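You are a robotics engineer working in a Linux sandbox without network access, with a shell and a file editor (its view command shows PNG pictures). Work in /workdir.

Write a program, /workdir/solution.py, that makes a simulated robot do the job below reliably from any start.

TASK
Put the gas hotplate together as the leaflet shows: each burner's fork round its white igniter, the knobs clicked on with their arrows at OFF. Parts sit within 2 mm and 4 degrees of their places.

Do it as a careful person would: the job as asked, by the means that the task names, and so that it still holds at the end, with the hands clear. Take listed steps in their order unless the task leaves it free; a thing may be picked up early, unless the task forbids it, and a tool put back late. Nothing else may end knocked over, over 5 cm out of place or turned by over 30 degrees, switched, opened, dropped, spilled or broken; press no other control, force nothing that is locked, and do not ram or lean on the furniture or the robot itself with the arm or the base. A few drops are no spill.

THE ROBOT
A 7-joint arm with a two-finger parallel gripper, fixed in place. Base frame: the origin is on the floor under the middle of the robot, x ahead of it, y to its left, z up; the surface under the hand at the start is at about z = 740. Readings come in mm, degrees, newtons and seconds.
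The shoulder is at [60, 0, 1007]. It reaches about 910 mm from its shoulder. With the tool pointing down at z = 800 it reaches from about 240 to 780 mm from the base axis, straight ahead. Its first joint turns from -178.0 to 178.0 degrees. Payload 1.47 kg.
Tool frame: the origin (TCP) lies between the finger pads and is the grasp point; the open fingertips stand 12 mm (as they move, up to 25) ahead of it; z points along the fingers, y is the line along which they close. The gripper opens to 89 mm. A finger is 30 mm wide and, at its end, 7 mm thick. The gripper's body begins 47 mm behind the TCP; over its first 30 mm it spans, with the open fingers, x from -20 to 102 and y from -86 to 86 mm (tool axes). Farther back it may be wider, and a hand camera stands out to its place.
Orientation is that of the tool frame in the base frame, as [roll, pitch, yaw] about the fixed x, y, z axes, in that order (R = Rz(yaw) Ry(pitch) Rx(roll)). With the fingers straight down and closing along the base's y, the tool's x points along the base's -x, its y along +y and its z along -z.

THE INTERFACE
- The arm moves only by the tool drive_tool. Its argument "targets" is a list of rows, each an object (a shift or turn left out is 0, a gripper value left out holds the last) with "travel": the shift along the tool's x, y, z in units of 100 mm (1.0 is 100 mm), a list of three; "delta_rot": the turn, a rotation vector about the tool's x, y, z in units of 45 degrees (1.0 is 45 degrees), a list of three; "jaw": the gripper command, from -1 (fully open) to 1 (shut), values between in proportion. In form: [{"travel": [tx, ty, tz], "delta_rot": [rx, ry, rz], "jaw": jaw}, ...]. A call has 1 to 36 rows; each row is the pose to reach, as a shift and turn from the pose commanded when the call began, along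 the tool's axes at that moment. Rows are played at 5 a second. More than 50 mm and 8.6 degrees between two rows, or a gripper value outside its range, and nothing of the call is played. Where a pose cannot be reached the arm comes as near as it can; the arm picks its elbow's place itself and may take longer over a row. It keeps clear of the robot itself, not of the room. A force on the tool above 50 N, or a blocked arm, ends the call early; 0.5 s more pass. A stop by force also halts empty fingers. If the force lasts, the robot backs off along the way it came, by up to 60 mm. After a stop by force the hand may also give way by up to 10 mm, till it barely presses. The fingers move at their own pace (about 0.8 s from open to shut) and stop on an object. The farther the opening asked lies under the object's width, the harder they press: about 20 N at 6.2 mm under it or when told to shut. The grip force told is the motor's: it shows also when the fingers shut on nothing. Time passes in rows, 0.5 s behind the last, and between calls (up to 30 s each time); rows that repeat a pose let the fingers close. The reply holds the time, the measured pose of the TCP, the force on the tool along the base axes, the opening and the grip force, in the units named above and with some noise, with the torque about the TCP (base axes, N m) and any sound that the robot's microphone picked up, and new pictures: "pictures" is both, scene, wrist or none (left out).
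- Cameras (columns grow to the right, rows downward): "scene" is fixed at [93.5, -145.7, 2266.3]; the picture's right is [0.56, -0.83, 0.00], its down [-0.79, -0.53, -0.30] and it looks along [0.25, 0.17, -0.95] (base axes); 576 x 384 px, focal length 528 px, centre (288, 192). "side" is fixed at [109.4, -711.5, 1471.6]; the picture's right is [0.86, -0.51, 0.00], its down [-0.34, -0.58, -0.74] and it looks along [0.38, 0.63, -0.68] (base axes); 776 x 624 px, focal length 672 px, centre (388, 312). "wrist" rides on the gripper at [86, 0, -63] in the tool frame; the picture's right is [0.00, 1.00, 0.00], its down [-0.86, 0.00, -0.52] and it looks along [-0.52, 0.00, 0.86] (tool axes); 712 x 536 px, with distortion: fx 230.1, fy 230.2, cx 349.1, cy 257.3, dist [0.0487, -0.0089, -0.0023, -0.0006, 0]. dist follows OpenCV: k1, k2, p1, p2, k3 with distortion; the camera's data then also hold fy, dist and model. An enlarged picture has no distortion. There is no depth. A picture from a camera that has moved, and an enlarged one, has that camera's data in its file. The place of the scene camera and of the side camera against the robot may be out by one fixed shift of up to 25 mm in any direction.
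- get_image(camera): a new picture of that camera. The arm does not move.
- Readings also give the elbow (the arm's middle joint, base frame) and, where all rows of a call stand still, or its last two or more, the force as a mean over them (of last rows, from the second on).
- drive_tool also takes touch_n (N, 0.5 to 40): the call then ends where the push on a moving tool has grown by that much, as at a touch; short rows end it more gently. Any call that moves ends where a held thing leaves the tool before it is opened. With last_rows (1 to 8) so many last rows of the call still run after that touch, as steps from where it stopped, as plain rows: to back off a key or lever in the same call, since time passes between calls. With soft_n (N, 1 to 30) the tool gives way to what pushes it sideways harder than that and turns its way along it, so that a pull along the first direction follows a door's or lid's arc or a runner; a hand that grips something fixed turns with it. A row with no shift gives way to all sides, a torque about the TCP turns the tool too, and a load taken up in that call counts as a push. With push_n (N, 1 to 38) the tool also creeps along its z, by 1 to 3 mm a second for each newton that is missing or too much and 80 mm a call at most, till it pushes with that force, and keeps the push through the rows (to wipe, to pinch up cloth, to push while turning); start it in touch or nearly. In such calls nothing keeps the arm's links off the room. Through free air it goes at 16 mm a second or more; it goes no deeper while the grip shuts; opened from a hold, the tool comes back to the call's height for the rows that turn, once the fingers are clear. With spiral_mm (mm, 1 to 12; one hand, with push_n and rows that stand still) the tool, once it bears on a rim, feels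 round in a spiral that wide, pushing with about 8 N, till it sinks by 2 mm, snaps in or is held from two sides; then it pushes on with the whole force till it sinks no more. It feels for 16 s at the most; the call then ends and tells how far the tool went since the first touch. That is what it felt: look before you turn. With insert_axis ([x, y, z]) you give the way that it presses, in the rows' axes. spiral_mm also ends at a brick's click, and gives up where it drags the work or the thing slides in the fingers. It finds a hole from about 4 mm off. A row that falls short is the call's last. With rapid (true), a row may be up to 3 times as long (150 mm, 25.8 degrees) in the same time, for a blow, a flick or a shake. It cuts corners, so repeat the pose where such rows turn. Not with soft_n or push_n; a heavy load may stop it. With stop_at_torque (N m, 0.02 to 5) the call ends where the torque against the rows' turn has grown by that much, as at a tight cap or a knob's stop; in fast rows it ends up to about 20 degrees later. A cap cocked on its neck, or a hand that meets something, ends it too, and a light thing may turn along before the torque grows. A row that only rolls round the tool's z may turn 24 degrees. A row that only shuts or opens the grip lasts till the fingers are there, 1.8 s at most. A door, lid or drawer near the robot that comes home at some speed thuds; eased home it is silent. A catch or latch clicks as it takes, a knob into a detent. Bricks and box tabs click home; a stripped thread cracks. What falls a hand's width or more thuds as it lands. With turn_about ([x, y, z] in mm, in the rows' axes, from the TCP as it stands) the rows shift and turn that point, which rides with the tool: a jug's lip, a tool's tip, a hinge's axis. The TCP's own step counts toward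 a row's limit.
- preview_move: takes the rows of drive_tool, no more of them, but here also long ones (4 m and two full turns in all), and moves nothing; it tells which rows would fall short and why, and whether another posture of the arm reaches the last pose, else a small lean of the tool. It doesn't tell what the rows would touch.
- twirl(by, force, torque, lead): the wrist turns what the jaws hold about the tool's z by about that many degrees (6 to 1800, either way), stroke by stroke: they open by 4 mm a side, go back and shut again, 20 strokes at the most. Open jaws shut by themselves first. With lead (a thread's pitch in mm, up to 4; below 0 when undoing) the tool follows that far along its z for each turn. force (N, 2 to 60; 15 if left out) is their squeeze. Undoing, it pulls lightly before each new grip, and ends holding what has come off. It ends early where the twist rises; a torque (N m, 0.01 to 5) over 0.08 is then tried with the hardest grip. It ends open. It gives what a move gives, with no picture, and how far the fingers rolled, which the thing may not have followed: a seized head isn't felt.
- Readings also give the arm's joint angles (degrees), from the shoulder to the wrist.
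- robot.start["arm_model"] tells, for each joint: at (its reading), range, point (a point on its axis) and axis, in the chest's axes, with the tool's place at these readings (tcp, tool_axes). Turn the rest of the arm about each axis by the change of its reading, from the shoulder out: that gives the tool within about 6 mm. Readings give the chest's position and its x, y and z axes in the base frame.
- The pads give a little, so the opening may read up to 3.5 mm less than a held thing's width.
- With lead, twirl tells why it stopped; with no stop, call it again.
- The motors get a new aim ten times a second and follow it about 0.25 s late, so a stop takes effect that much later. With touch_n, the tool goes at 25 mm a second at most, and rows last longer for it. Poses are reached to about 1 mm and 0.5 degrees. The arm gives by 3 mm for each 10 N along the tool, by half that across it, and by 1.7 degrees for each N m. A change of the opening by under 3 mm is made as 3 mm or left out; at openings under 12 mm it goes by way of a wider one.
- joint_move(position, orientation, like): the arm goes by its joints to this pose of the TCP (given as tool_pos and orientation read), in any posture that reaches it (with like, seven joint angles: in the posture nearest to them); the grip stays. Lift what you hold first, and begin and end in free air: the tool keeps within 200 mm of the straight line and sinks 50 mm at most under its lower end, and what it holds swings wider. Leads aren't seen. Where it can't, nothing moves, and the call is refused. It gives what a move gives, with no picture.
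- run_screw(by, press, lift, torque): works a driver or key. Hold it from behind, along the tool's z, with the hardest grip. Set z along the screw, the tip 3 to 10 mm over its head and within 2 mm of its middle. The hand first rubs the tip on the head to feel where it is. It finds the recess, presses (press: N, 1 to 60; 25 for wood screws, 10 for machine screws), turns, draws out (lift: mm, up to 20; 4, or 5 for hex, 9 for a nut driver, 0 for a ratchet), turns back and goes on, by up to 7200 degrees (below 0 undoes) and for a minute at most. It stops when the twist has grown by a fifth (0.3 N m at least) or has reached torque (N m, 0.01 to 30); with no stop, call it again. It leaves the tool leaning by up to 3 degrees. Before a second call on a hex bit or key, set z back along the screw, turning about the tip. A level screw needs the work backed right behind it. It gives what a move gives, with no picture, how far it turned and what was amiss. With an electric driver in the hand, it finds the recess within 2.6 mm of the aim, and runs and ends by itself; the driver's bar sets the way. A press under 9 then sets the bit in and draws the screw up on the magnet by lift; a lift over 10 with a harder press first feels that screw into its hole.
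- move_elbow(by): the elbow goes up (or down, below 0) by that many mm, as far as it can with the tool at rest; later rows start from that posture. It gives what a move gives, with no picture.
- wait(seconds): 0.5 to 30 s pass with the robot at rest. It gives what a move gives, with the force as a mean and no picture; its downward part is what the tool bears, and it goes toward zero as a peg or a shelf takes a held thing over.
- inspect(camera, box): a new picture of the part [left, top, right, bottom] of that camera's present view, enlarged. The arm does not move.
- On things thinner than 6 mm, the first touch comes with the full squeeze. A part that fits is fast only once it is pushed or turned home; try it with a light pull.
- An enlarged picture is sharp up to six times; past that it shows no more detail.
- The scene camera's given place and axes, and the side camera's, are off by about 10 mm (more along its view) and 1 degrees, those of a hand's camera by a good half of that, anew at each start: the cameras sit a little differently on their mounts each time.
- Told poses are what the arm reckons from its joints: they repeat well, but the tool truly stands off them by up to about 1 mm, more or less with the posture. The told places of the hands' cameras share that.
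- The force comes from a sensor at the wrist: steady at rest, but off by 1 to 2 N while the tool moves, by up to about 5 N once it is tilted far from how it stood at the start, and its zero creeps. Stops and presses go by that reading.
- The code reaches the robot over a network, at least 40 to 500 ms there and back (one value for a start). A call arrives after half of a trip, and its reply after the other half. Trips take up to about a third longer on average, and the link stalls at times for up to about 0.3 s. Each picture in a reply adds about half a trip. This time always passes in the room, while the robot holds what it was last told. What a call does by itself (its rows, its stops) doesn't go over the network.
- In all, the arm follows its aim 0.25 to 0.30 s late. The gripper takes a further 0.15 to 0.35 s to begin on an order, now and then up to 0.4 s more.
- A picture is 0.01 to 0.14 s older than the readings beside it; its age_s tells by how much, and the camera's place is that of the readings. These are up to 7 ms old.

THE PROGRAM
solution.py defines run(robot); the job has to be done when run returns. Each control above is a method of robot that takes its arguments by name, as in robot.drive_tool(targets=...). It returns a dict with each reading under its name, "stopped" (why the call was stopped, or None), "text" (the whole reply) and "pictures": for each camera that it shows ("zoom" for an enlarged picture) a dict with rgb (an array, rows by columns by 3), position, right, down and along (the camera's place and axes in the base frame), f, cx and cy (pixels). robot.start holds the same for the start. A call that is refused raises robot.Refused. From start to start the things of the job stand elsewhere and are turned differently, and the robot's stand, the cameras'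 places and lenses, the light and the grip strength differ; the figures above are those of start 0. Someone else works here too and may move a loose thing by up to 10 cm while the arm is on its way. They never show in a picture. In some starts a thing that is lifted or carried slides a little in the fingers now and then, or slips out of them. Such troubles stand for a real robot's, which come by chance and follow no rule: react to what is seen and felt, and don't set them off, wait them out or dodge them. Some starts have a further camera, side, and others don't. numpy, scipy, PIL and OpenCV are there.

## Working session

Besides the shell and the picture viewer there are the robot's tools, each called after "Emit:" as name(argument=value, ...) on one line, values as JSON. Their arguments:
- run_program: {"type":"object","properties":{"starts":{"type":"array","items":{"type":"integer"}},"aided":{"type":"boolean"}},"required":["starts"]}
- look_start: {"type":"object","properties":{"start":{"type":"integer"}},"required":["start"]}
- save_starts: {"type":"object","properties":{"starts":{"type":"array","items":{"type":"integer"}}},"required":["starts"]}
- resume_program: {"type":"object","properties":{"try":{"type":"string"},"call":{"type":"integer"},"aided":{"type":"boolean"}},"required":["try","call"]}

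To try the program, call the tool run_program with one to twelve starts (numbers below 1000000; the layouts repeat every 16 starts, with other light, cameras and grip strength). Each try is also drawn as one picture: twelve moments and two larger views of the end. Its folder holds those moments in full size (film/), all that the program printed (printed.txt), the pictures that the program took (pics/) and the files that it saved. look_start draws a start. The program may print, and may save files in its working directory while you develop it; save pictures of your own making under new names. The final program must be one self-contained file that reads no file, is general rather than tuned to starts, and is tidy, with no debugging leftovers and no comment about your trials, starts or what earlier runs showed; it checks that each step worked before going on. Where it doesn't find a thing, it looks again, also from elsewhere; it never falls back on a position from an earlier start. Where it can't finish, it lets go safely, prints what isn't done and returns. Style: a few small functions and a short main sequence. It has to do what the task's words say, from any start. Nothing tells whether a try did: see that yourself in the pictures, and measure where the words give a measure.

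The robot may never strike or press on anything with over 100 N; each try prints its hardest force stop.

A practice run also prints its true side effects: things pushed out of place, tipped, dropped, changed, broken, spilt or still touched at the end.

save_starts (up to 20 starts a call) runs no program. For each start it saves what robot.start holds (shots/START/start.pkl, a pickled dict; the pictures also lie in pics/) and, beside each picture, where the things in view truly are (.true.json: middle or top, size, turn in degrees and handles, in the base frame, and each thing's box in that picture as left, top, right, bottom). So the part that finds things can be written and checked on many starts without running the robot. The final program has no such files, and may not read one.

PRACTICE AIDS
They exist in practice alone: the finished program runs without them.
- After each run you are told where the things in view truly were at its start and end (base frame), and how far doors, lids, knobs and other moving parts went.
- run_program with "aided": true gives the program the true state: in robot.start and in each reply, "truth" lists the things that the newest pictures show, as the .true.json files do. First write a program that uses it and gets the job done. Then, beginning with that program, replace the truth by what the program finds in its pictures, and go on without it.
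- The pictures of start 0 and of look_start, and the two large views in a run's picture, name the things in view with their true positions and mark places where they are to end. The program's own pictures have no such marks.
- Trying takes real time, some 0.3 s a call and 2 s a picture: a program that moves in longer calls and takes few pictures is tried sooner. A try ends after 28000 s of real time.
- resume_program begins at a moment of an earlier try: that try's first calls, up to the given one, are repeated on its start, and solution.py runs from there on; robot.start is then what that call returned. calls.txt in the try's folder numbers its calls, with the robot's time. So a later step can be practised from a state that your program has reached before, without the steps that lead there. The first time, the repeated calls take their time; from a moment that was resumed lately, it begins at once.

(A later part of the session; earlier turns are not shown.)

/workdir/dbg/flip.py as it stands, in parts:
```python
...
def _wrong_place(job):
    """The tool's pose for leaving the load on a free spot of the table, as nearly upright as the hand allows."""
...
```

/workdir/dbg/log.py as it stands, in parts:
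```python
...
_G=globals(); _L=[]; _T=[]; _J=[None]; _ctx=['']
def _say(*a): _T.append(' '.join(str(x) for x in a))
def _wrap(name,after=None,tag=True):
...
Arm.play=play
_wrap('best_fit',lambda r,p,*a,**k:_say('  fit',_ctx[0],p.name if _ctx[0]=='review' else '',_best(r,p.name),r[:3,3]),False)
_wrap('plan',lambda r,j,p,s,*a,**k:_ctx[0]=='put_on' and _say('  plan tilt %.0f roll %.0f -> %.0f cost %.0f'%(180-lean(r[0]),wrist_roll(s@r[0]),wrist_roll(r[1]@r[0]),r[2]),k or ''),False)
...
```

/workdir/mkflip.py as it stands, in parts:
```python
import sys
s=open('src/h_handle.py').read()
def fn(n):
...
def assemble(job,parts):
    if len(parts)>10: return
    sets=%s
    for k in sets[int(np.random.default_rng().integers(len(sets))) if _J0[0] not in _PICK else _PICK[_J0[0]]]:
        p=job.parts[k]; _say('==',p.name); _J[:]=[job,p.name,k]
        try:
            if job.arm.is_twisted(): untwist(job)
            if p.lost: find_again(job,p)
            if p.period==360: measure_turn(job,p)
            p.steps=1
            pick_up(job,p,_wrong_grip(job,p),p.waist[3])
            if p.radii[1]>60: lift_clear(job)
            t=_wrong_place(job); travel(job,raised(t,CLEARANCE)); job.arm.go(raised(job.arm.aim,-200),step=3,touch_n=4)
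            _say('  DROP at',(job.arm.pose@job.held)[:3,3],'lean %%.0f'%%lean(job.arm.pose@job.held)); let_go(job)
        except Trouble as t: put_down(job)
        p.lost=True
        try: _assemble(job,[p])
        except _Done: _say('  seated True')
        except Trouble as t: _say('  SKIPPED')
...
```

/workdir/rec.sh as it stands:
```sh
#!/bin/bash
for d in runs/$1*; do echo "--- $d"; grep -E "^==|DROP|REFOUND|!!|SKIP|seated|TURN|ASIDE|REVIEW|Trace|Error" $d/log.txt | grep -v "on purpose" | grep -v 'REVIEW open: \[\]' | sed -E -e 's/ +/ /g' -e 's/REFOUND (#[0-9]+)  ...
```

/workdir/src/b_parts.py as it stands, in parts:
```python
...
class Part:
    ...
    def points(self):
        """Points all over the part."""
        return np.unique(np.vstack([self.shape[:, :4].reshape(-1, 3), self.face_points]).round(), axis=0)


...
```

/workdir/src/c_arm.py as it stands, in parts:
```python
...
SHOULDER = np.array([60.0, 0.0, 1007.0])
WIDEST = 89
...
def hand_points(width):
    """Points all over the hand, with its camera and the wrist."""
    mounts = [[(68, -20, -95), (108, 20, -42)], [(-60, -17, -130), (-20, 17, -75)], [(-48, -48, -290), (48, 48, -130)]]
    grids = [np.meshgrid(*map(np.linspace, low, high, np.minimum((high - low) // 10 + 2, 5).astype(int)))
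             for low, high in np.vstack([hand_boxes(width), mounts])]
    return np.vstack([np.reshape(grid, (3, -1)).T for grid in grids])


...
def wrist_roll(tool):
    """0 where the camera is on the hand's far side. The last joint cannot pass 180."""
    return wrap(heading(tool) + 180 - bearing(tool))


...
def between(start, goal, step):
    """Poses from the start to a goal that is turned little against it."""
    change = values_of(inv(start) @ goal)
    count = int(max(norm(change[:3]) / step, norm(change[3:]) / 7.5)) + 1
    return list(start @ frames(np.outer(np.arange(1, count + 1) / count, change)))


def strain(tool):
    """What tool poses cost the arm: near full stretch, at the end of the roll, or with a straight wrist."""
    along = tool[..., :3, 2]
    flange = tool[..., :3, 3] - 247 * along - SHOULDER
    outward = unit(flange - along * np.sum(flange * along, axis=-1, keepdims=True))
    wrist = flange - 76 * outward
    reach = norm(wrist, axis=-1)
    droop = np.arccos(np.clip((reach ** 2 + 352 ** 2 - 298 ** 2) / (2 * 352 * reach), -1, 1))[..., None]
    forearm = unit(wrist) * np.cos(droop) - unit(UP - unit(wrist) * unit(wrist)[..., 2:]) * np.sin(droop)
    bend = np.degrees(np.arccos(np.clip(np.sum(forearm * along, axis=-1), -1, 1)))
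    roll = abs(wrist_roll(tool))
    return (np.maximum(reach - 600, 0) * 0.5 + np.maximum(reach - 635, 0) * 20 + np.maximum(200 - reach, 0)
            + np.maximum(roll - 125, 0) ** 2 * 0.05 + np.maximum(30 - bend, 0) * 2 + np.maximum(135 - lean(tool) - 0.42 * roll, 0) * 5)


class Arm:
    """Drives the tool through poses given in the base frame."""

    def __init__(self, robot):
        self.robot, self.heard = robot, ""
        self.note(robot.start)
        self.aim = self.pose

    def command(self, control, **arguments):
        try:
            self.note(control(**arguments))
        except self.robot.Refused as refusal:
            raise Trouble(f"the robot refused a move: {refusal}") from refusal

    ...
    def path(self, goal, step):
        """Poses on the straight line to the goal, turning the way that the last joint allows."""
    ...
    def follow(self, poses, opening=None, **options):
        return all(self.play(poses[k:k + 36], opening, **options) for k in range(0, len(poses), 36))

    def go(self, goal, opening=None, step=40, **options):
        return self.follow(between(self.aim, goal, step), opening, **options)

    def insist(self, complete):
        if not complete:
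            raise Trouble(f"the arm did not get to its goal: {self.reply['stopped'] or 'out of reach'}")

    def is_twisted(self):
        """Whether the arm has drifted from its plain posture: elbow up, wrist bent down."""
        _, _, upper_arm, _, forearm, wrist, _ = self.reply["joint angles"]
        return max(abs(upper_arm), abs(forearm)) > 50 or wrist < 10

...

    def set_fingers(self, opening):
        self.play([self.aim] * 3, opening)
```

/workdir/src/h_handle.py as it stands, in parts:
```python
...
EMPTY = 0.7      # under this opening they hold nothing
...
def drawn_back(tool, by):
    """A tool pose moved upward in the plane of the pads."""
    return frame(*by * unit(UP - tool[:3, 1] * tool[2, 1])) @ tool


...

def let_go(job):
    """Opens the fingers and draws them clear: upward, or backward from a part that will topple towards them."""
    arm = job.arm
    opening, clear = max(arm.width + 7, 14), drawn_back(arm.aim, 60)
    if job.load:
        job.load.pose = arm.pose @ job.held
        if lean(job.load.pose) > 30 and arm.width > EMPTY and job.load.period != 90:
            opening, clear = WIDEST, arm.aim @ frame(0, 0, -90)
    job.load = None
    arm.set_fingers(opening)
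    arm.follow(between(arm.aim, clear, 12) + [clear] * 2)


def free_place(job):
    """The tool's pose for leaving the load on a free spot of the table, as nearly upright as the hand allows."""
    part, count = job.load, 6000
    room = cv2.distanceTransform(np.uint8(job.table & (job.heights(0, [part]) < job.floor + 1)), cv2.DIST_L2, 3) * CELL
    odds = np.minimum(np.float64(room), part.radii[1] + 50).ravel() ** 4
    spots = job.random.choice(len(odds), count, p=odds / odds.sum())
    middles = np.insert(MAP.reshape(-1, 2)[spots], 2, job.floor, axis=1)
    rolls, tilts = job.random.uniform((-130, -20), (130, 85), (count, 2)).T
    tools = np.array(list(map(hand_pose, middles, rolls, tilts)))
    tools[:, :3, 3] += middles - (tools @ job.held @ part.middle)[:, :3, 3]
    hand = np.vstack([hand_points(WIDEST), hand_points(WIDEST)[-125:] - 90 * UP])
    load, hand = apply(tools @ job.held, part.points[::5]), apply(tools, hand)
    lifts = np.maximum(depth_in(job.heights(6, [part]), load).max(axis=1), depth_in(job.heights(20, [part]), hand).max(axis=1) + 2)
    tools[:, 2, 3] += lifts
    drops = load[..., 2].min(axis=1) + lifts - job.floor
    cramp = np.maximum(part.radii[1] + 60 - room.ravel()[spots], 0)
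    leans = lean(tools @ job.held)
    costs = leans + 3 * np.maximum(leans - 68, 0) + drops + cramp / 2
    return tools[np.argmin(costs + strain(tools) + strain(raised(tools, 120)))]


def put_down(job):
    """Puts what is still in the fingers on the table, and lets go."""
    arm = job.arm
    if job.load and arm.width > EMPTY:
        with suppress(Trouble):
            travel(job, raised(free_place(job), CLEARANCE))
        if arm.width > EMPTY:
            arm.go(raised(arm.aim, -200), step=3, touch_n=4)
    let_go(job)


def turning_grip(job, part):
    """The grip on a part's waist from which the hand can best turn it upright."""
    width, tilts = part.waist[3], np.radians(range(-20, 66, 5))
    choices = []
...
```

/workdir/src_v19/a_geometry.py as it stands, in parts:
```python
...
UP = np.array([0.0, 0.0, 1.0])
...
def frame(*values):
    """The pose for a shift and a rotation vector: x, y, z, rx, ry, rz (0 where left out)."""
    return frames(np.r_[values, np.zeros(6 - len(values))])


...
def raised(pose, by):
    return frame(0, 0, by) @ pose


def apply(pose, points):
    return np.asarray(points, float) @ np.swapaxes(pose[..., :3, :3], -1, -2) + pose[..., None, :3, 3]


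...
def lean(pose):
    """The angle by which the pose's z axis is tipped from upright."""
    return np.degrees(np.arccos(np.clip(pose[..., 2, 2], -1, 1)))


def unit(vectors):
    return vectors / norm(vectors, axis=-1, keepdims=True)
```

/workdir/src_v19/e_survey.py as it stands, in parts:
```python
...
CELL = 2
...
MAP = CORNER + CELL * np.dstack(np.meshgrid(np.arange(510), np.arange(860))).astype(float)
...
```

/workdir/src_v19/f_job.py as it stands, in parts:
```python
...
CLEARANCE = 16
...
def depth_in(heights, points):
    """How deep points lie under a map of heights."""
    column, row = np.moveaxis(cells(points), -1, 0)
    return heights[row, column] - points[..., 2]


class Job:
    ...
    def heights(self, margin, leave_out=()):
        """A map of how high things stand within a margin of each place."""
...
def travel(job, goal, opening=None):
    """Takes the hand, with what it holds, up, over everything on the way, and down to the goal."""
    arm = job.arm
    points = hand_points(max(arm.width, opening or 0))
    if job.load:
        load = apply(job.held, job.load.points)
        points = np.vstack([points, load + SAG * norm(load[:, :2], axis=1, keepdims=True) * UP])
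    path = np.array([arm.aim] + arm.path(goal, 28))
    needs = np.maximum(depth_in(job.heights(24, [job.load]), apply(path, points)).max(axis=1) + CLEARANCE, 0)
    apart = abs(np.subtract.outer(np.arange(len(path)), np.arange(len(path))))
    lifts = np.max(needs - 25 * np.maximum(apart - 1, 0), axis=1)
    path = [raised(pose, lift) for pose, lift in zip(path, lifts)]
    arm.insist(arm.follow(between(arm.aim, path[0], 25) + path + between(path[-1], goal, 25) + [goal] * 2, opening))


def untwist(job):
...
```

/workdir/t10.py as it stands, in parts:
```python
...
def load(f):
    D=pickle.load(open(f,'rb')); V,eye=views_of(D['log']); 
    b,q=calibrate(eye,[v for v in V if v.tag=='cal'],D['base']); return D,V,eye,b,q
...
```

```bash
cd /workdir && ./rec.sh 020 1100
```

```text
--- runs/020_start107

 inner flame crown D lean 112 F#17(316,557,756) [-0.1 -0.4 1.4] tilt 91/90 T 31 roll 94 A tool 61 roll -70 part lean 1 drop 3 F#24(338,515,740) [0.3 0.1 0.7] tilt 0/0 OK
 black ring cap D lean 110!! find_again is not to be seen!! find_again is not to be seen!! find_again is not to be seen!! find_again is not to be seen!! travel out of reach!! find_again is not to be seen!! find_again is not to be seen!! find_again is not to be seen!! find_again is not to be seen!! find_again is not to be seen SKIP
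 large drip ring D lean 94 F#270(416,292,740) [1.1 0.5 0.2] tilt 0/0 OK
--- runs/020_start109

 small flame ring D lean 70 F#17(354,603,740) [-0.2 -0.8 0.7] tilt 0/0 OK
 small drip ring D lean 100 F#25(405,-276,740) [0.2 0.7 0.2] tilt 0/0 OK
 red gas knob!! travel @ 18 slip F#33(458,-380,758) [0.5 0.1 1.2] tilt 90/90 T 24 roll 21 A tool 58 roll 38 part lean 22 drop 4 F#40(413,-465,740) [ 0.4 -0.3 -0.2] tilt 0/0 OK
--- runs/020_start17

 large burner body!! pick_up the fingers met something on their way to body F#18(700,254,740) [-0.5 -0.2 -0.3] tilt 0/0 OK
 inner burner disc D lean 110 F#25(301,614,754) [ 0.1 -0.7 0.1] tilt 180/180 T 30 roll 93!! travel out of reach F#31(301,614,754) [ 0.2 -0.6 0.1] tilt 180/180 T 30 roll 91 A tool 83 roll 116 part lean 67 drop 40 F#38(307,-405,758) [-0.1 -0.2 0.3] tilt 89/90 T 31 roll 111 A tool 59 roll -52 part lean 1 drop 3 F#45(354,638,740) [-0.4 0.1 0.1] tilt 0/0 OK
 red gas knob D lean 105 F#53(329,543,761) [-0.5 0.2 0.7] tilt 126/125 T 36 roll 98 A tool 59 roll 61 part lean 31 drop 0 F#60(548,-482,740) [-0.2 -0.3 -0.3] tilt 0/0 OK
--- runs/020_start18

 small burner body!! pick_up the fingers met something on their way to body F#18(723,-173,740) [ 0.2 -0.6 -0.5] tilt 0/0 OK
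 large flame ring D lean 106 F#28(661,178,789) [-0.1 -0.8 0. ] tilt 90/90 T 52 roll -93!! pick_up the fingers did not close on ring!! travel out of reach!! travel out of reach!! travel out of reach!! travel out of reach!! travel out of reach F#41(618,174,789) [-0.2 0.2 1.4] tilt 91/90 T 59 roll -90!! pick_up the fingers did not close on ring SKIP
 small burner disc D lean 112 F#49(310,-467,754) [-0.3 -0.6 0. ] tilt 180/180 T 30 roll -3 A tool 79 roll 88 part lean 71 drop 23 F#56(259,-442,740) [ 0.1 -0.3 0. ] tilt 0/0 OK
```

```bash
cd /workdir && f(){ awk "/$2/{f=1} f{print} f&&/$3/&&!/$2/{exit}" runs/$1*/log.txt | sed -e 's/  */ /g' -e "s/'//g" -e 's/; the commanded.*//' | cut -c1-${4:-260}; }; f 020_start18 'REFOUND #28' 'REFOUND #41' | grep -v "^!!" | head -24; echo; f 020_start17 'REFOUND #25' 'REFOUND #31' | head -12; echo; f 020_start107 '== black ring' 'find_again' | head -16
```

```text
 REFOUND #28 [661.3 178.5 789.1] ERR [-0.1 -0.8 0. ] tilt 90/90
 TURN grip tool lean 52 roll -93
 . travel 30 25 ok [684.8, 155.7, 866.5] e [-0. 0.5 0.4] F [-0.5, -0.2, -0.1] w 24.8 G 0.0 J [-17 42 22 88 46 58 43] {hardest press of base, trunk or arm so far: 44 N} t 226.6
 fit measure #29 q0.59 s12 d[ 12.3 -13.7 0.5 -0. -0. 0. ] ERR [4.9 0.3 0.2] tilt 90/90 [643.3 174.7 789.2]
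 . pick_up 2 None ok [679.2, 152.3, 835.2] e [ 1.6 -1.1 3.3] F [1.2, -0.9, 4.8] w 24.4 G 0.0 J [-18 44 22 90 47 56 39] {hardest press of base, trunk or arm so far: 44 N} t 227.9
 . pick_up 9 {touch_n: 5} None ok [683.7, 155.4, 808.0] e [-1. 0.7 -1.1] F [1.2, -0.1, 1.2] w 25.1 G 0.0 J [-16 48 22 88 47 55 38] {hardest press of base, trunk or arm so far: 44 N} t 230.5
 . pick_up 3 0 ok [684.0, 155.2, 808.5] e [-0.5 0.3 -0.3] F [-0.7, -0.3, -0.3] w 0.0 G 22.5 J [-16 48 22 88 47 55 38] {hardest press of base, trunk or arm so far: 44 N} t 232.3
 . let_go 3 14 ok [684.6, 155.3, 808.8] e [0.3 0.3 0.1] F [0.7, 0.1, 0.6] w 13.5 G 0.0 J [-16 48 22 88 47 55 38] {hardest press of base, trunk or arm so far: 44 N} t 233.9
 . let_go 8 None ok [666.2, 151.4, 865.8] e [-0.3 -0.3 -0.1] F [-0.3, -0.1, -0.2] w 13.9 G 0.1 J [-18 39 22 94 48 58 40] {hardest press of base, trunk or arm so far: 44 N} t 236.1
 . travel 34 89 NO [655.4, 151.2, 904.6] e [ 15.7 1.2 -75.4] F [-0.1, -0.1, -0.3] w 88.8 G 0.1 J [ 1 70 18 20 10 113 31] {out of reach, approached as far as the arm can: row 13 (row 13: the arm is stretched; short by 4.0 mm and 6.0 degrees), hardest press of b
 . let_go 3 95.8 ok [655.2, 151.1, 904.6] e [-0.2 -0.1 0. ] F [-0.4, -0.3, -0.2] w 88.8 G 0.0 J [ 1 70 18 21 10 113 31] {hardest press of base, trunk or arm so far: 44 N} t 240.4
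 . let_go 7 None NO [652.9, 148.3, 916.3] e [ 2.1 8.5 -47. ] F [-0.4, -0.1, 0.0] w 88.8 G 0.1 J [ -1 66 21 27 8 111 31] {out of reach, approached as far as the arm can: row 2 (row 2: the arm is stretched; short by 12.0 mm and 0.0 degrees), hardest press of bas
 . travel 24 89 NO [651.0, 147.9, 917.2] e [ 11.3 -2.1 -62.8] F [-0.6, -0.3, -0.2] w 88.8 G 0.0 J [ 1 69 21 21 5 114 30] {out of reach, approached as far as the arm can: row 3 (row 3: the arm is stretched; short by 3.0 mm and 3.0 degrees), hardest press of bas
 . let_go 3 95.8 ok [650.9, 148.1, 917.4] e [-0.1 0.2 0.2] F [-0.3, -0.3, 0.0] w 88.8 G 0.0 J [ 1 68 21 21 5 114 30] {hardest press of base, trunk or arm so far: 44 N} t 243.8
 . let_go 7 None NO [648.3, 145.9, 929.0] e [ 1.1 8.9 -47.1] F [-0.4, -0.6, 0.2] w 88.8 G 0.0 J [ -2 65 27 27 1 112 31] {out of reach, approached as far as the arm can: row 2 (row 2: the arm is stretched; short by 12.0 mm and 0.0 degrees), hardest press of bas
 . travel 23 89 NO [646.4, 145.7, 929.3] e [ 6.7 -4.3 -50.7] F [-0.4, -0.4, -0.1] w 88.8 G 0.0 J [ 0 67 26 22 0 115 29] {out of reach, approached as far as the arm can: row 3 (row 3: the arm is stretched; short by 3.0 mm and 3.0 degrees), hardest press of base
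 . let_go 3 95.8 ok [646.2, 145.8, 929.2] e [-0.2 0.1 -0.1] F [-0.2, -0.3, 0.0] w 88.8 G 0.1 J [ 0 67 26 22 0 115 29] {hardest press of base, trunk or arm so far: 44 N} t 247.3
 . let_go 8 None NO [642.6, 141.9, 948.7] e [ -0.6 7. -39.5] F [-0.4, -0.5, -0.2] w 88.8 G 0.0 J [ -1 65 27 23 0 116 29] {out of reach, approached as far as the arm can: row 3 (row 3: the arm is stretched; short by 11.0 mm and 0.0 degrees), hardest press of ba
 . travel 23 89 NO [639.4, 141.7, 948.8] e [ -0.3 -8.3 -31.2] F [-0.4, -0.3, -0.4] w 88.8 G 0.0 J [ 1 66 26 21 -2 118 25] {out of reach, approached as far as the arm can: row 4 (row 4: the arm is stretched; short by 5.0 mm and 6.0 degrees), hardest press of ba
 . let_go 3 95.8 ok [639.4, 141.8, 948.6] e [ 0. 0.1 -0.2] F [-0.4, -0.3, -0.2] w 88.8 G 0.1 J [ 1 65 26 21 -2 118 25] {hardest press of base, trunk or arm so far: 44 N} t 251.1
 . let_go 8 None NO [636.6, 139.8, 957.5] e [ -0.7 8.7 -50.3] F [-0.3, -0.1, -0.2] w 88.8 G 0.1 J [ 1 66 26 19 -2 119 25] {out of reach, approached as far as the arm can: row 2 (row 2: the arm is stretched; short by 11.0 mm and 0.0 degrees), hardest press of b
 . travel 22 89 NO [634.9, 140.3, 958.2] e [ -4.8 -9.7 -21.8] F [-0.3, -0.3, -0.4] w 88.8 G 0.1 J [ 2 64 25 22 -4 119 20] {out of reach, approached as far as the arm can: row 4 (row 4: the arm is stretched; short by 3.0 mm and 6.0 degrees), hardest press of ba
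 . let_go 3 95.8 ok [634.9, 140.3, 958.3] e [0. 0. 0.1] F [-0.3, -0.4, -0.2] w 88.8 G 0.0 J [ 2 64 25 22 -4 119 20] {hardest press of base, trunk or arm so far: 44 N} t 254.7
 . let_go 7 None NO [633.7, 139.4, 964.1] e [ -0.2 9.2 -53.2] F [-0.3, -0.1, -0.1] w 88.8 G 0.0 J [ 2 63 25 22 -4 119 20] {out of reach, approached as far as the arm can: row 1 (row 1: the arm is stretched; short by 6.0 mm and 0.0 degrees), hardest press of ba

 REFOUND #25 [301.1 614.3 754.1] ERR [ 0.1 -0.7 0.1] tilt 180/180
 TURN grip tool lean 30 roll 93
 . travel 31 46 NO [285.2, 611.8, 848.9] e [-11.7 -3.9 19.1] F [0.4, -0.3, 0.3] w 46.0 G 0.0 J [ 71 72 -1 22 -2 101 -12] {out of reach, approached as far as the arm can: row 16 (row 16: the arm is stretched; short by 4.0 mm and 6.0 degrees)} t 207.2
!! travel the arm did not get to its goal: out of reach
 . let_go 3 53.0 ok [285.2, 611.8, 849.0] e [0. 0. 0.1] F [0.3, -0.4, 0.4] w 53.2 G 0.1 J [ 71 72 -1 22 -2 101 -12] t 208.8
 . let_go 7 None NO [285.3, 610.4, 861.1] e [ 0.1 -1.4 -47.8] F [0.0, -0.2, 0.3] w 53.2 G 0.1 J [ 71 69 -2 25 -2 101 -13] {out of reach, approached as far as the arm can: row 2 (row 2: the arm is stretched; short by 12.0 mm and 0.0 degrees)} t 209.8
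 . travel 19 89 ok [259.8, 572.5, 973.2] e [-0.5 0.2 -0.1] F [0.2, -0.4, 0.0] w 88.9 G 0.2 J [ 82 18 -12 97 4 53 64] t 214.8
 . travel 16 89 ok [275.9, 550.5, 970.2] e [-0.3 -0.4 -0.1] F [0.4, -0.4, 0.0] w 88.9 G 0.0 J [ 75 14 -7 102 2 52 -1] t 218.7
 . travel 16 89 ok [302.1, 555.0, 973.4] e [-0.4 -0.8 0.1] F [0.2, -0.3, 0.0] w 88.9 G 0.1 J [ 64 17 2 98 0 53 -67] t 222.6
 . travel 24 89 ok [276.8, 612.6, 871.0] e [ 0.3 -0.3 -0.4] F [0.2, -0.6, 0.1] w 88.9 G 0.2 J [ 82 42 -18 74 13 66 60] t 231.5
 . travel 14 89 ok [291.8, 590.8, 871.5] e [-0.5 -0.4 0.1] F [0.0, -0.5, 0.0] w 88.9 G 0.0 J [74 38 -7 80 5 63 -3] t 235.0
 . travel 14 89 ok [319.0, 596.3, 871.2] e [ 0.4 -0.1 -0.2] F [0.5, -0.7, 0.2] w 88.9 G 0.1 J [ 63 41 5 74 -4 65 -65] t 238.5

== black ring cap
 . travel 34 30 ok [712.5, -167.5, 833.1] e [-1.2 -1. 0.5] F [0.3, -0.2, 0.1] w 29.5 G 0.1 J [ 5 47 -37 84 66 61 77] t 220.2
 fit measure #25 q0.73 s3 d[ 4.4 0.1 -0.2 -0. 0. 0. ] ERR [-0.6 0.1 -0. ] tilt 0/0 [ 692.4 -133.9 740. ]
 . pick_up 2 None ok [717.9, -166.8, 797.5] e [-0.2 -0.4 1.2] F [0.3, 0.0, 0.2] w 29.5 G 0.1 J [ 3 51 -35 83 68 59 76] t 222.1
 . pick_up 9 {touch_n: 5} None ok [717.5, -167.0, 772.3] e [-0.6 -0.6 -0. ] F [0.1, 0.0, 0.1] w 29.5 G 0.1 J [ 2 54 -33 82 70 57 74] t 224.8
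 . pick_up 3 0 ok [717.7, -167.0, 772.8] e [-0.2 -0.4 0.5] F [0.4, 0.1, 0.4] w 16.9 G 22.7 J [ 2 54 -33 82 70 57 74] t 226.8
 . travel 36 None ok [319.2, -527.6, 840.8] e [ 0.2 -0.1 2.6] F [0.6, 0.1, -2.4] w 16.9 G 23.3 J [-145 92 78 109 -24 38 -82] t 236.1
 . travel 6 None ok [281.6, -562.0, 805.1] e [-0. -0.7 1.4] F [0.4, 0.4, -2.5] w 16.9 G 22.8 J [-134 102 81 78 -17 69 -98] t 238.1
 . 36 {touch_n: 4} None NO [281.9, -562.0, 782.8] e [ 0.3 -0.5 86.2] F [0.4, 0.1, -2.6] w 16.6 G 23.0 J [-133 101 78 76 -14 69 -102] @ 10 TOUCH t 240.8
 DROP at [ 324.6 -592.9 788.9] lean 110
 . let_go 3 89 ok [281.9, -562.5, 783.6] e [ 0. -0.5 0.8] F [0.0, 0.4, -0.8] w 88.9 G 0.0 J [-133 101 78 76 -14 69 -101] t 243.0
 . let_go 10 None ok [197.1, -586.2, 799.6] e [0.4 0.1 0.7] F [0.3, 0.4, -1.1] w 88.9 G 0.0 J [-133 99 78 63 -12 82 -103] t 245.8
 . travel 17 None ok [155.5, -408.4, 1066.6] e [ 0. 0.6 -0.4] F [0.4, 0.3, -2.6] w 88.9 G 0.0 J [-175 83 100 117 -2 74 -81] t 250.1
 untwist [-82. -11. 4. 112. 1. 79. -1.] None
 . travel 16 89 ok [298.9, -592.7, 980.2] e [-0.7 -0.2 -0. ] F [0.3, -0.1, -0.1] w 88.9 G 0.0 J [-74 36 10 66 -6 79 -64] t 257.7
 . travel 14 89 ok [314.0, -570.2, 980.6] e [-0.4 -0.1 0.4] F [0.2, -0.1, 0.2] w 88.9 G 0.0 J [-65 31 -1 72 1 77 0] t 261.7
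```

```bash
cd /workdir && for d in runs/020*; do echo $d; grep -B2 -A1 -m1 "hardest press" $d/log.txt | sed -e 's/  */ /g' -e "s/'//g" | cut -c1-330; grep -A3 "ASIDE" $d/log.txt | grep "ASIDE\|put_down" | sed -e 's/  */ /g' -e "s/'//g" -e 's/e \[.*J/J/'| cut -c1-130; done; python - <<'E'
import pickle
s=pickle.load(open('shots/0/start.pkl','rb')); m=s['arm_model']
print(m)
E
```

```text
runs/020_start107
 ASIDE [323.4 517.5 761.4] tool 61 roll -70 part lean 1 drop 3
 . put_down 36 {touch_n: 4} None NO [323.2, 517.7, 765.2] J [ 97 46 -19 102 -63 55 138] @ 6 TOUCH t 162.0
runs/020_start109
 ASIDE [ 389.9 -461.7 761.5] tool 58 roll 38 part lean 22 drop 4
 . put_down 36 {touch_n: 4} None NO [389.9, -461.5, 765.5] J [-129 76 73 128 47 -15 -130] @ 6 TOUCH t 302.6
runs/020_start17
 ASIDE [ 278.6 -408.9 792.5] tool 83 roll 116 part lean 67 drop 40
 . put_down 36 {touch_n: 4} None NO [278.5, -409.2, 784.4] J [ 65 -78 -132 74 10 100 -128] @ 10 TOUCH t 266.8
 ASIDE [340.2 634. 761.3] tool 59 roll -52 part lean 1 drop 3
 . put_down 36 {touch_n: 4} None NO [340.3, 634.7, 765.1] J [ 61 55 24 87 -101 63 130] @ 8 TOUCH t 333.5
 ASIDE [ 535.7 -487.2 765.2] tool 59 roll 61 part lean 31 drop 0
 . put_down 36 {touch_n: 4} None NO [535.5, -487.3, 765.3] J [ -36 61 -36 83 101 78 -130] @ 8 TOUCH t 493.9
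runs/020_start18
 . travel 36 None ok [692.0, 136.5, 811.6] e [ 0.7 -0.2 0.1] F [-0.4, -0.1, -4.0] w 10.9 G 27.8 J [ -52 84 69 88 0 46 -101] t 145.9
 . travel 5 None ok [694.0, 134.4, 809.0] e [-0.2 -0.2 -0.3] F [-0.1, -0.1, -3.8] w 10.9 G 27.8 J [ -45 90 70 72 1 64 -105] t 147.4
 . 36 {touch_n: 4} None NO [699.9, 140.7, 797.1] e [ 5.7 6.2 95.3] F [-0.2, 0.0, -4.4] w 10.9 G 27.8 J [ -43 91 69 69 0 64 -106] @ 13: the arm was blocked (forearm on something outside) {the forearm leant on something, up to 44 N: , hardest press of base, trunk or arm so far: 44 N} t 151.4
 DROP at [657.2 170.3 800.3] lean 106
 ASIDE [ 271.9 -438.5 787.4] tool 79 roll 88 part lean 71 drop 23
 . put_down 36 {touch_n: 4} None NO [272.3, -438.1, 763.6] J [-139 78 57 102 11 64 -124] @ 15 TOUCH {hardest press of base, trunk 
{'at': [65.69, -15.94, -30.57, 115.71, -8.16, 78.17, -142.19], 'range': [[-175.0, 175.0], [-116.0, 118.0], [-175.0, 175.0], [-3.0, 181.0], [-175.0, 175.0], [-95.0, 178.0], [-175.0, 175.0]], 'point': [[60.0, 0.0, 0.0], [60.0, 0.0, 0.0], [26.9, -73.3, 281.7], [69.1, -44.7, 294.2], [353.3, 161.6, 299.3], [353.3, 161.6, 299.3], [413.4, 208.2, 202.4]], 'axis': [[0.0, 0.0, 1.0], [-0.9114, 0.4116, 0.0], [-0.113, -0.2502, 0.9616], [-0.5834, 0.8001, 0.1397], [0.7737, 0.5997, -0.2042], [-0.6125, 0.7905, 0.0008], [0.0002, 0.0011, -1.0]], 'slides': [False, False, False, False, False, False, False], 'tcp': [413.4, 208.4, 52.6], 'tool_axes': [[-1.0, 0.0007, -0.0002], [0.0007, 1.0, 0.0011], [0.0002, 0.0011, -1.0]]}
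```

```bash
cd /workdir && export OMP_NUM_THREADS=1 OPENBLAS_NUM_THREADS=1; python - <<'E'
def sub(f,a,b):
    s=open(f).read(); assert s.count(a)==1,(f,a,s.count(a)); open(f,'w').write(s.replace(a,b))
f='src/c_arm.py'
s=open(f).read()
a=s.index('def strain('); b=s.index('class Arm')
s=s[:a]+'''def wrist_of(tool):
    """Where the middle of the wrist is, counted from the shoulder."""
    along = tool[..., :3, 2]
    flange = tool[..., :3, 3] - 247 * along - SHOULDER
    return flange - 76 * unit(flange - along * np.sum(flange * along, axis=-1, keepdims=True))


def strain(tool):
    """What tool poses cost the arm: near full stretch, at the end of the roll, or with a straight wrist."""
    wrist, roll = wrist_of(tool), abs(wrist_roll(tool))
    reach = norm(wrist, axis=-1)
    droop = np.arccos(np.clip((reach ** 2 + 352 ** 2 - 298 ** 2) / (2 * 352 * reach), -1, 1))[..., None]
    forearm = unit(wrist) * np.cos(droop) - unit(UP - unit(wrist) * unit(wrist)[..., 2:]) * np.sin(droop)
    bend = np.degrees(np.arccos(np.clip(np.sum(forearm * tool[..., :3, 2], axis=-1), -1, 1)))
    excess = np.maximum([reach - 600, reach - 635, 200 - reach, roll - 125, 30 - bend, 135 - lean(tool) - 0.42 * roll], 0)
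    return 0.5 * excess[0] + 20 * excess[1] + excess[2] + 0.05 * excess[3] ** 2 + 2 * excess[4] + 5 * excess[5]


'''+s[b:]
open(f,'w').write(s)
sub('src/f_job.py','''    path = np.array([arm.aim] + arm.path(goal, 28))
    needs = np.maximum(depth_in(job.heights(24, [job.load]), apply(path, points)).max(axis=1) + CLEARANCE, 0)
    apart = abs(np.subtract.outer(np.arange(len(path)), np.arange(len(path))))
    lifts = np.max(needs - 25 * np.maximum(apart - 1, 0), axis=1)
''','''    path = np.array([arm.aim] + arm.path(goal, 28))
    apart = abs(np.subtract.outer(np.arange(len(path)), np.arange(len(path))))
    wrists = wrist_of(raised(path, 50))
    inward = np.max(1.2 * (norm(wrists, axis=1) - 625) - 12 * apart, axis=1).clip(0, 12 * apart[[0, -1]].min(axis=0))
    path[:, :2, 3] -= inward[:, None] * unit(wrists[:, :2])
    needs = np.maximum(depth_in(job.heights(24, [job.load]), apply(path, points)).max(axis=1) + CLEARANCE, 0)
    lifts = np.max(needs - 25 * np.maximum(apart - 1, 0), axis=1)
''')
sub('src/f_job.py','up, over everything on the way, and down to the goal."""','up, over everything on the way and within reach, and down to the goal."""')
sub('src/i_main.py','    if job.arm.is_twisted():\n','    if job.arm.is_twisted() or part.lost:\n')
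f='src/h_handle.py'
s=open(f).read()
a=s.index('def let_go('); b=s.index('def put_down(')
s=s[:a]+'''def let_go(job):
    """Opens the fingers and draws them clear: upward, or backward from a part that will topple towards them."""
    arm = job.arm
    opening, clear = max(arm.width + 7, 14), drawn_back(arm.aim, 60)
    if job.load:
        job.load.pose = arm.pose @ job.held
        if lean(job.load.pose) > 30 and arm.width > EMPTY and job.load.period != 90:
            opening, clear = arm.width + 20, arm.aim @ frame(0, 0, -80)
    job.load = None
    arm.set_fingers(opening)
    arm.follow(between(arm.aim, clear, 12) + [clear] * 2)


def headroom(job, tools):
    """By how much the hand, drawn back or not, and the forearm, which lies low behind a level hand, clear all things."""
    hand = hand_points(WIDEST)
    hand = depth_in(job.heights(20, [job.load]), apply(tools, np.vstack([hand, hand[-125:] - 80 * UP])))
    forearm = SHOULDER + wrist_of(tools)[:, None] * np.linspace(1, 0.5, 6)[:, None] - 60 * UP
    return -np.hstack([hand, depth_in(job.heights(110, [job.load]), forearm)]).max(axis=1)


def free_place(job):
    """The tool's pose for leaving the load on a free spot of the table, as nearly upright as the hand allows."""
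    part, count = job.load, 6000
    room = cv2.distanceTransform(np.uint8(job.table & (job.heights(0, [part]) < job.floor + 1)), cv2.DIST_L2, 3) * CELL
    odds = np.minimum(np.float64(room), part.radii[1] + 50).ravel() ** 4
    spots = job.random.choice(len(odds), count, p=odds / odds.sum())
    middles = np.insert(MAP.reshape(-1, 2)[spots], 2, job.floor, axis=1)
    rolls, tilts = job.random.uniform((-130, -20), (130, 85), (count, 2)).T
    tools = np.array(list(map(hand_pose, middles, rolls, tilts)))
    tools[:, :3, 3] += middles - (tools @ job.held @ part.middle)[:, :3, 3]
    load = apply(tools @ job.held, part.points[::5])
    lifts = np.maximum(depth_in(job.heights(6, [part]), load).max(axis=1), 2 - headroom(job, tools))
    tools[:, 2, 3] += lifts
    drops = load[..., 2].min(axis=1) + lifts - job.floor
    cramp = np.maximum(part.radii[1] + 70 - room.ravel()[spots], 0)
    leans = lean(tools @ job.held)
    costs = leans + 3 * np.maximum(leans - 68, 0) + drops + cramp / 2
    return tools[np.argmin(costs + strain(tools) + strain(raised(tools, 120)))]


'''+s[b:]
open(f,'w').write(s)
sub(f,'''    if job.load and arm.width > EMPTY:
        with suppress(Trouble):
            travel(job, raised(free_place(job), CLEARANCE))
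        if arm.width > EMPTY:
            arm.go(raised(arm.aim, -200), step=3, touch_n=4)
    let_go(job)
''','''    if job.load and arm.width > EMPTY:
        way = 200
        with suppress(Trouble):
            travel(job, raised(free_place(job), 100))
            arm.raise_elbow()
            arm.insist(arm.go(raised(arm.aim, CLEARANCE - 100), step=12))
            way = CLEARANCE + 2
        if arm.width > EMPTY:
            arm.go(raised(arm.aim, -way), step=3, touch_n=4)
    let_go(job)
''')
sub('src/c_arm.py','''    def set_fingers(''','''    def raise_elbow(self):
        with suppress(Trouble):
            self.command(self.robot.move_elbow, by=150)

    def set_fingers(''')
E
python - <<'E'
import re
s=open('/workdir/mkflip.py').read()
s=s.replace("t=_wrong_place(job); travel(job,raised(t,CLEARANCE)); job.arm.go(raised(job.arm.aim,-200),step=3,touch_n=4)\n            _say('  DROP at',(job.arm.pose@job.held)[:3,3],'lean %%.0f'%%lean(job.arm.pose@job.held)); let_go(job)",
"fp=free_place; _G['free_place']=_wrong_place\n            try: put_down(job)\n            finally: _G['free_place']=fp\n            _say('  DROP at',p.pose[:3,3],'lean %%.0f'%%lean(p.pose))")
open('/workdir/mkflip.py','w').write(s)
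s=open('/workdir/dbg/log.py').read()
s=s.replace("_wrap('best_fit'","_re=Arm.raise_elbow\ndef _re2(self):\n    e=self.reply['elbow']; _re(self); _say('  elbow',e,self.reply['elbow'],np.round(self.reply['joint angles']),self.reply['stopped'],self.pose[:3,3]-self.aim[:3,3])\nArm.raise_elbow=_re2\n_wrap('best_fit'",1)
open('/workdir/dbg/log.py','w').write(s)
E
./build.sh dbg/log.py
```

```text
1543 solution.py
```

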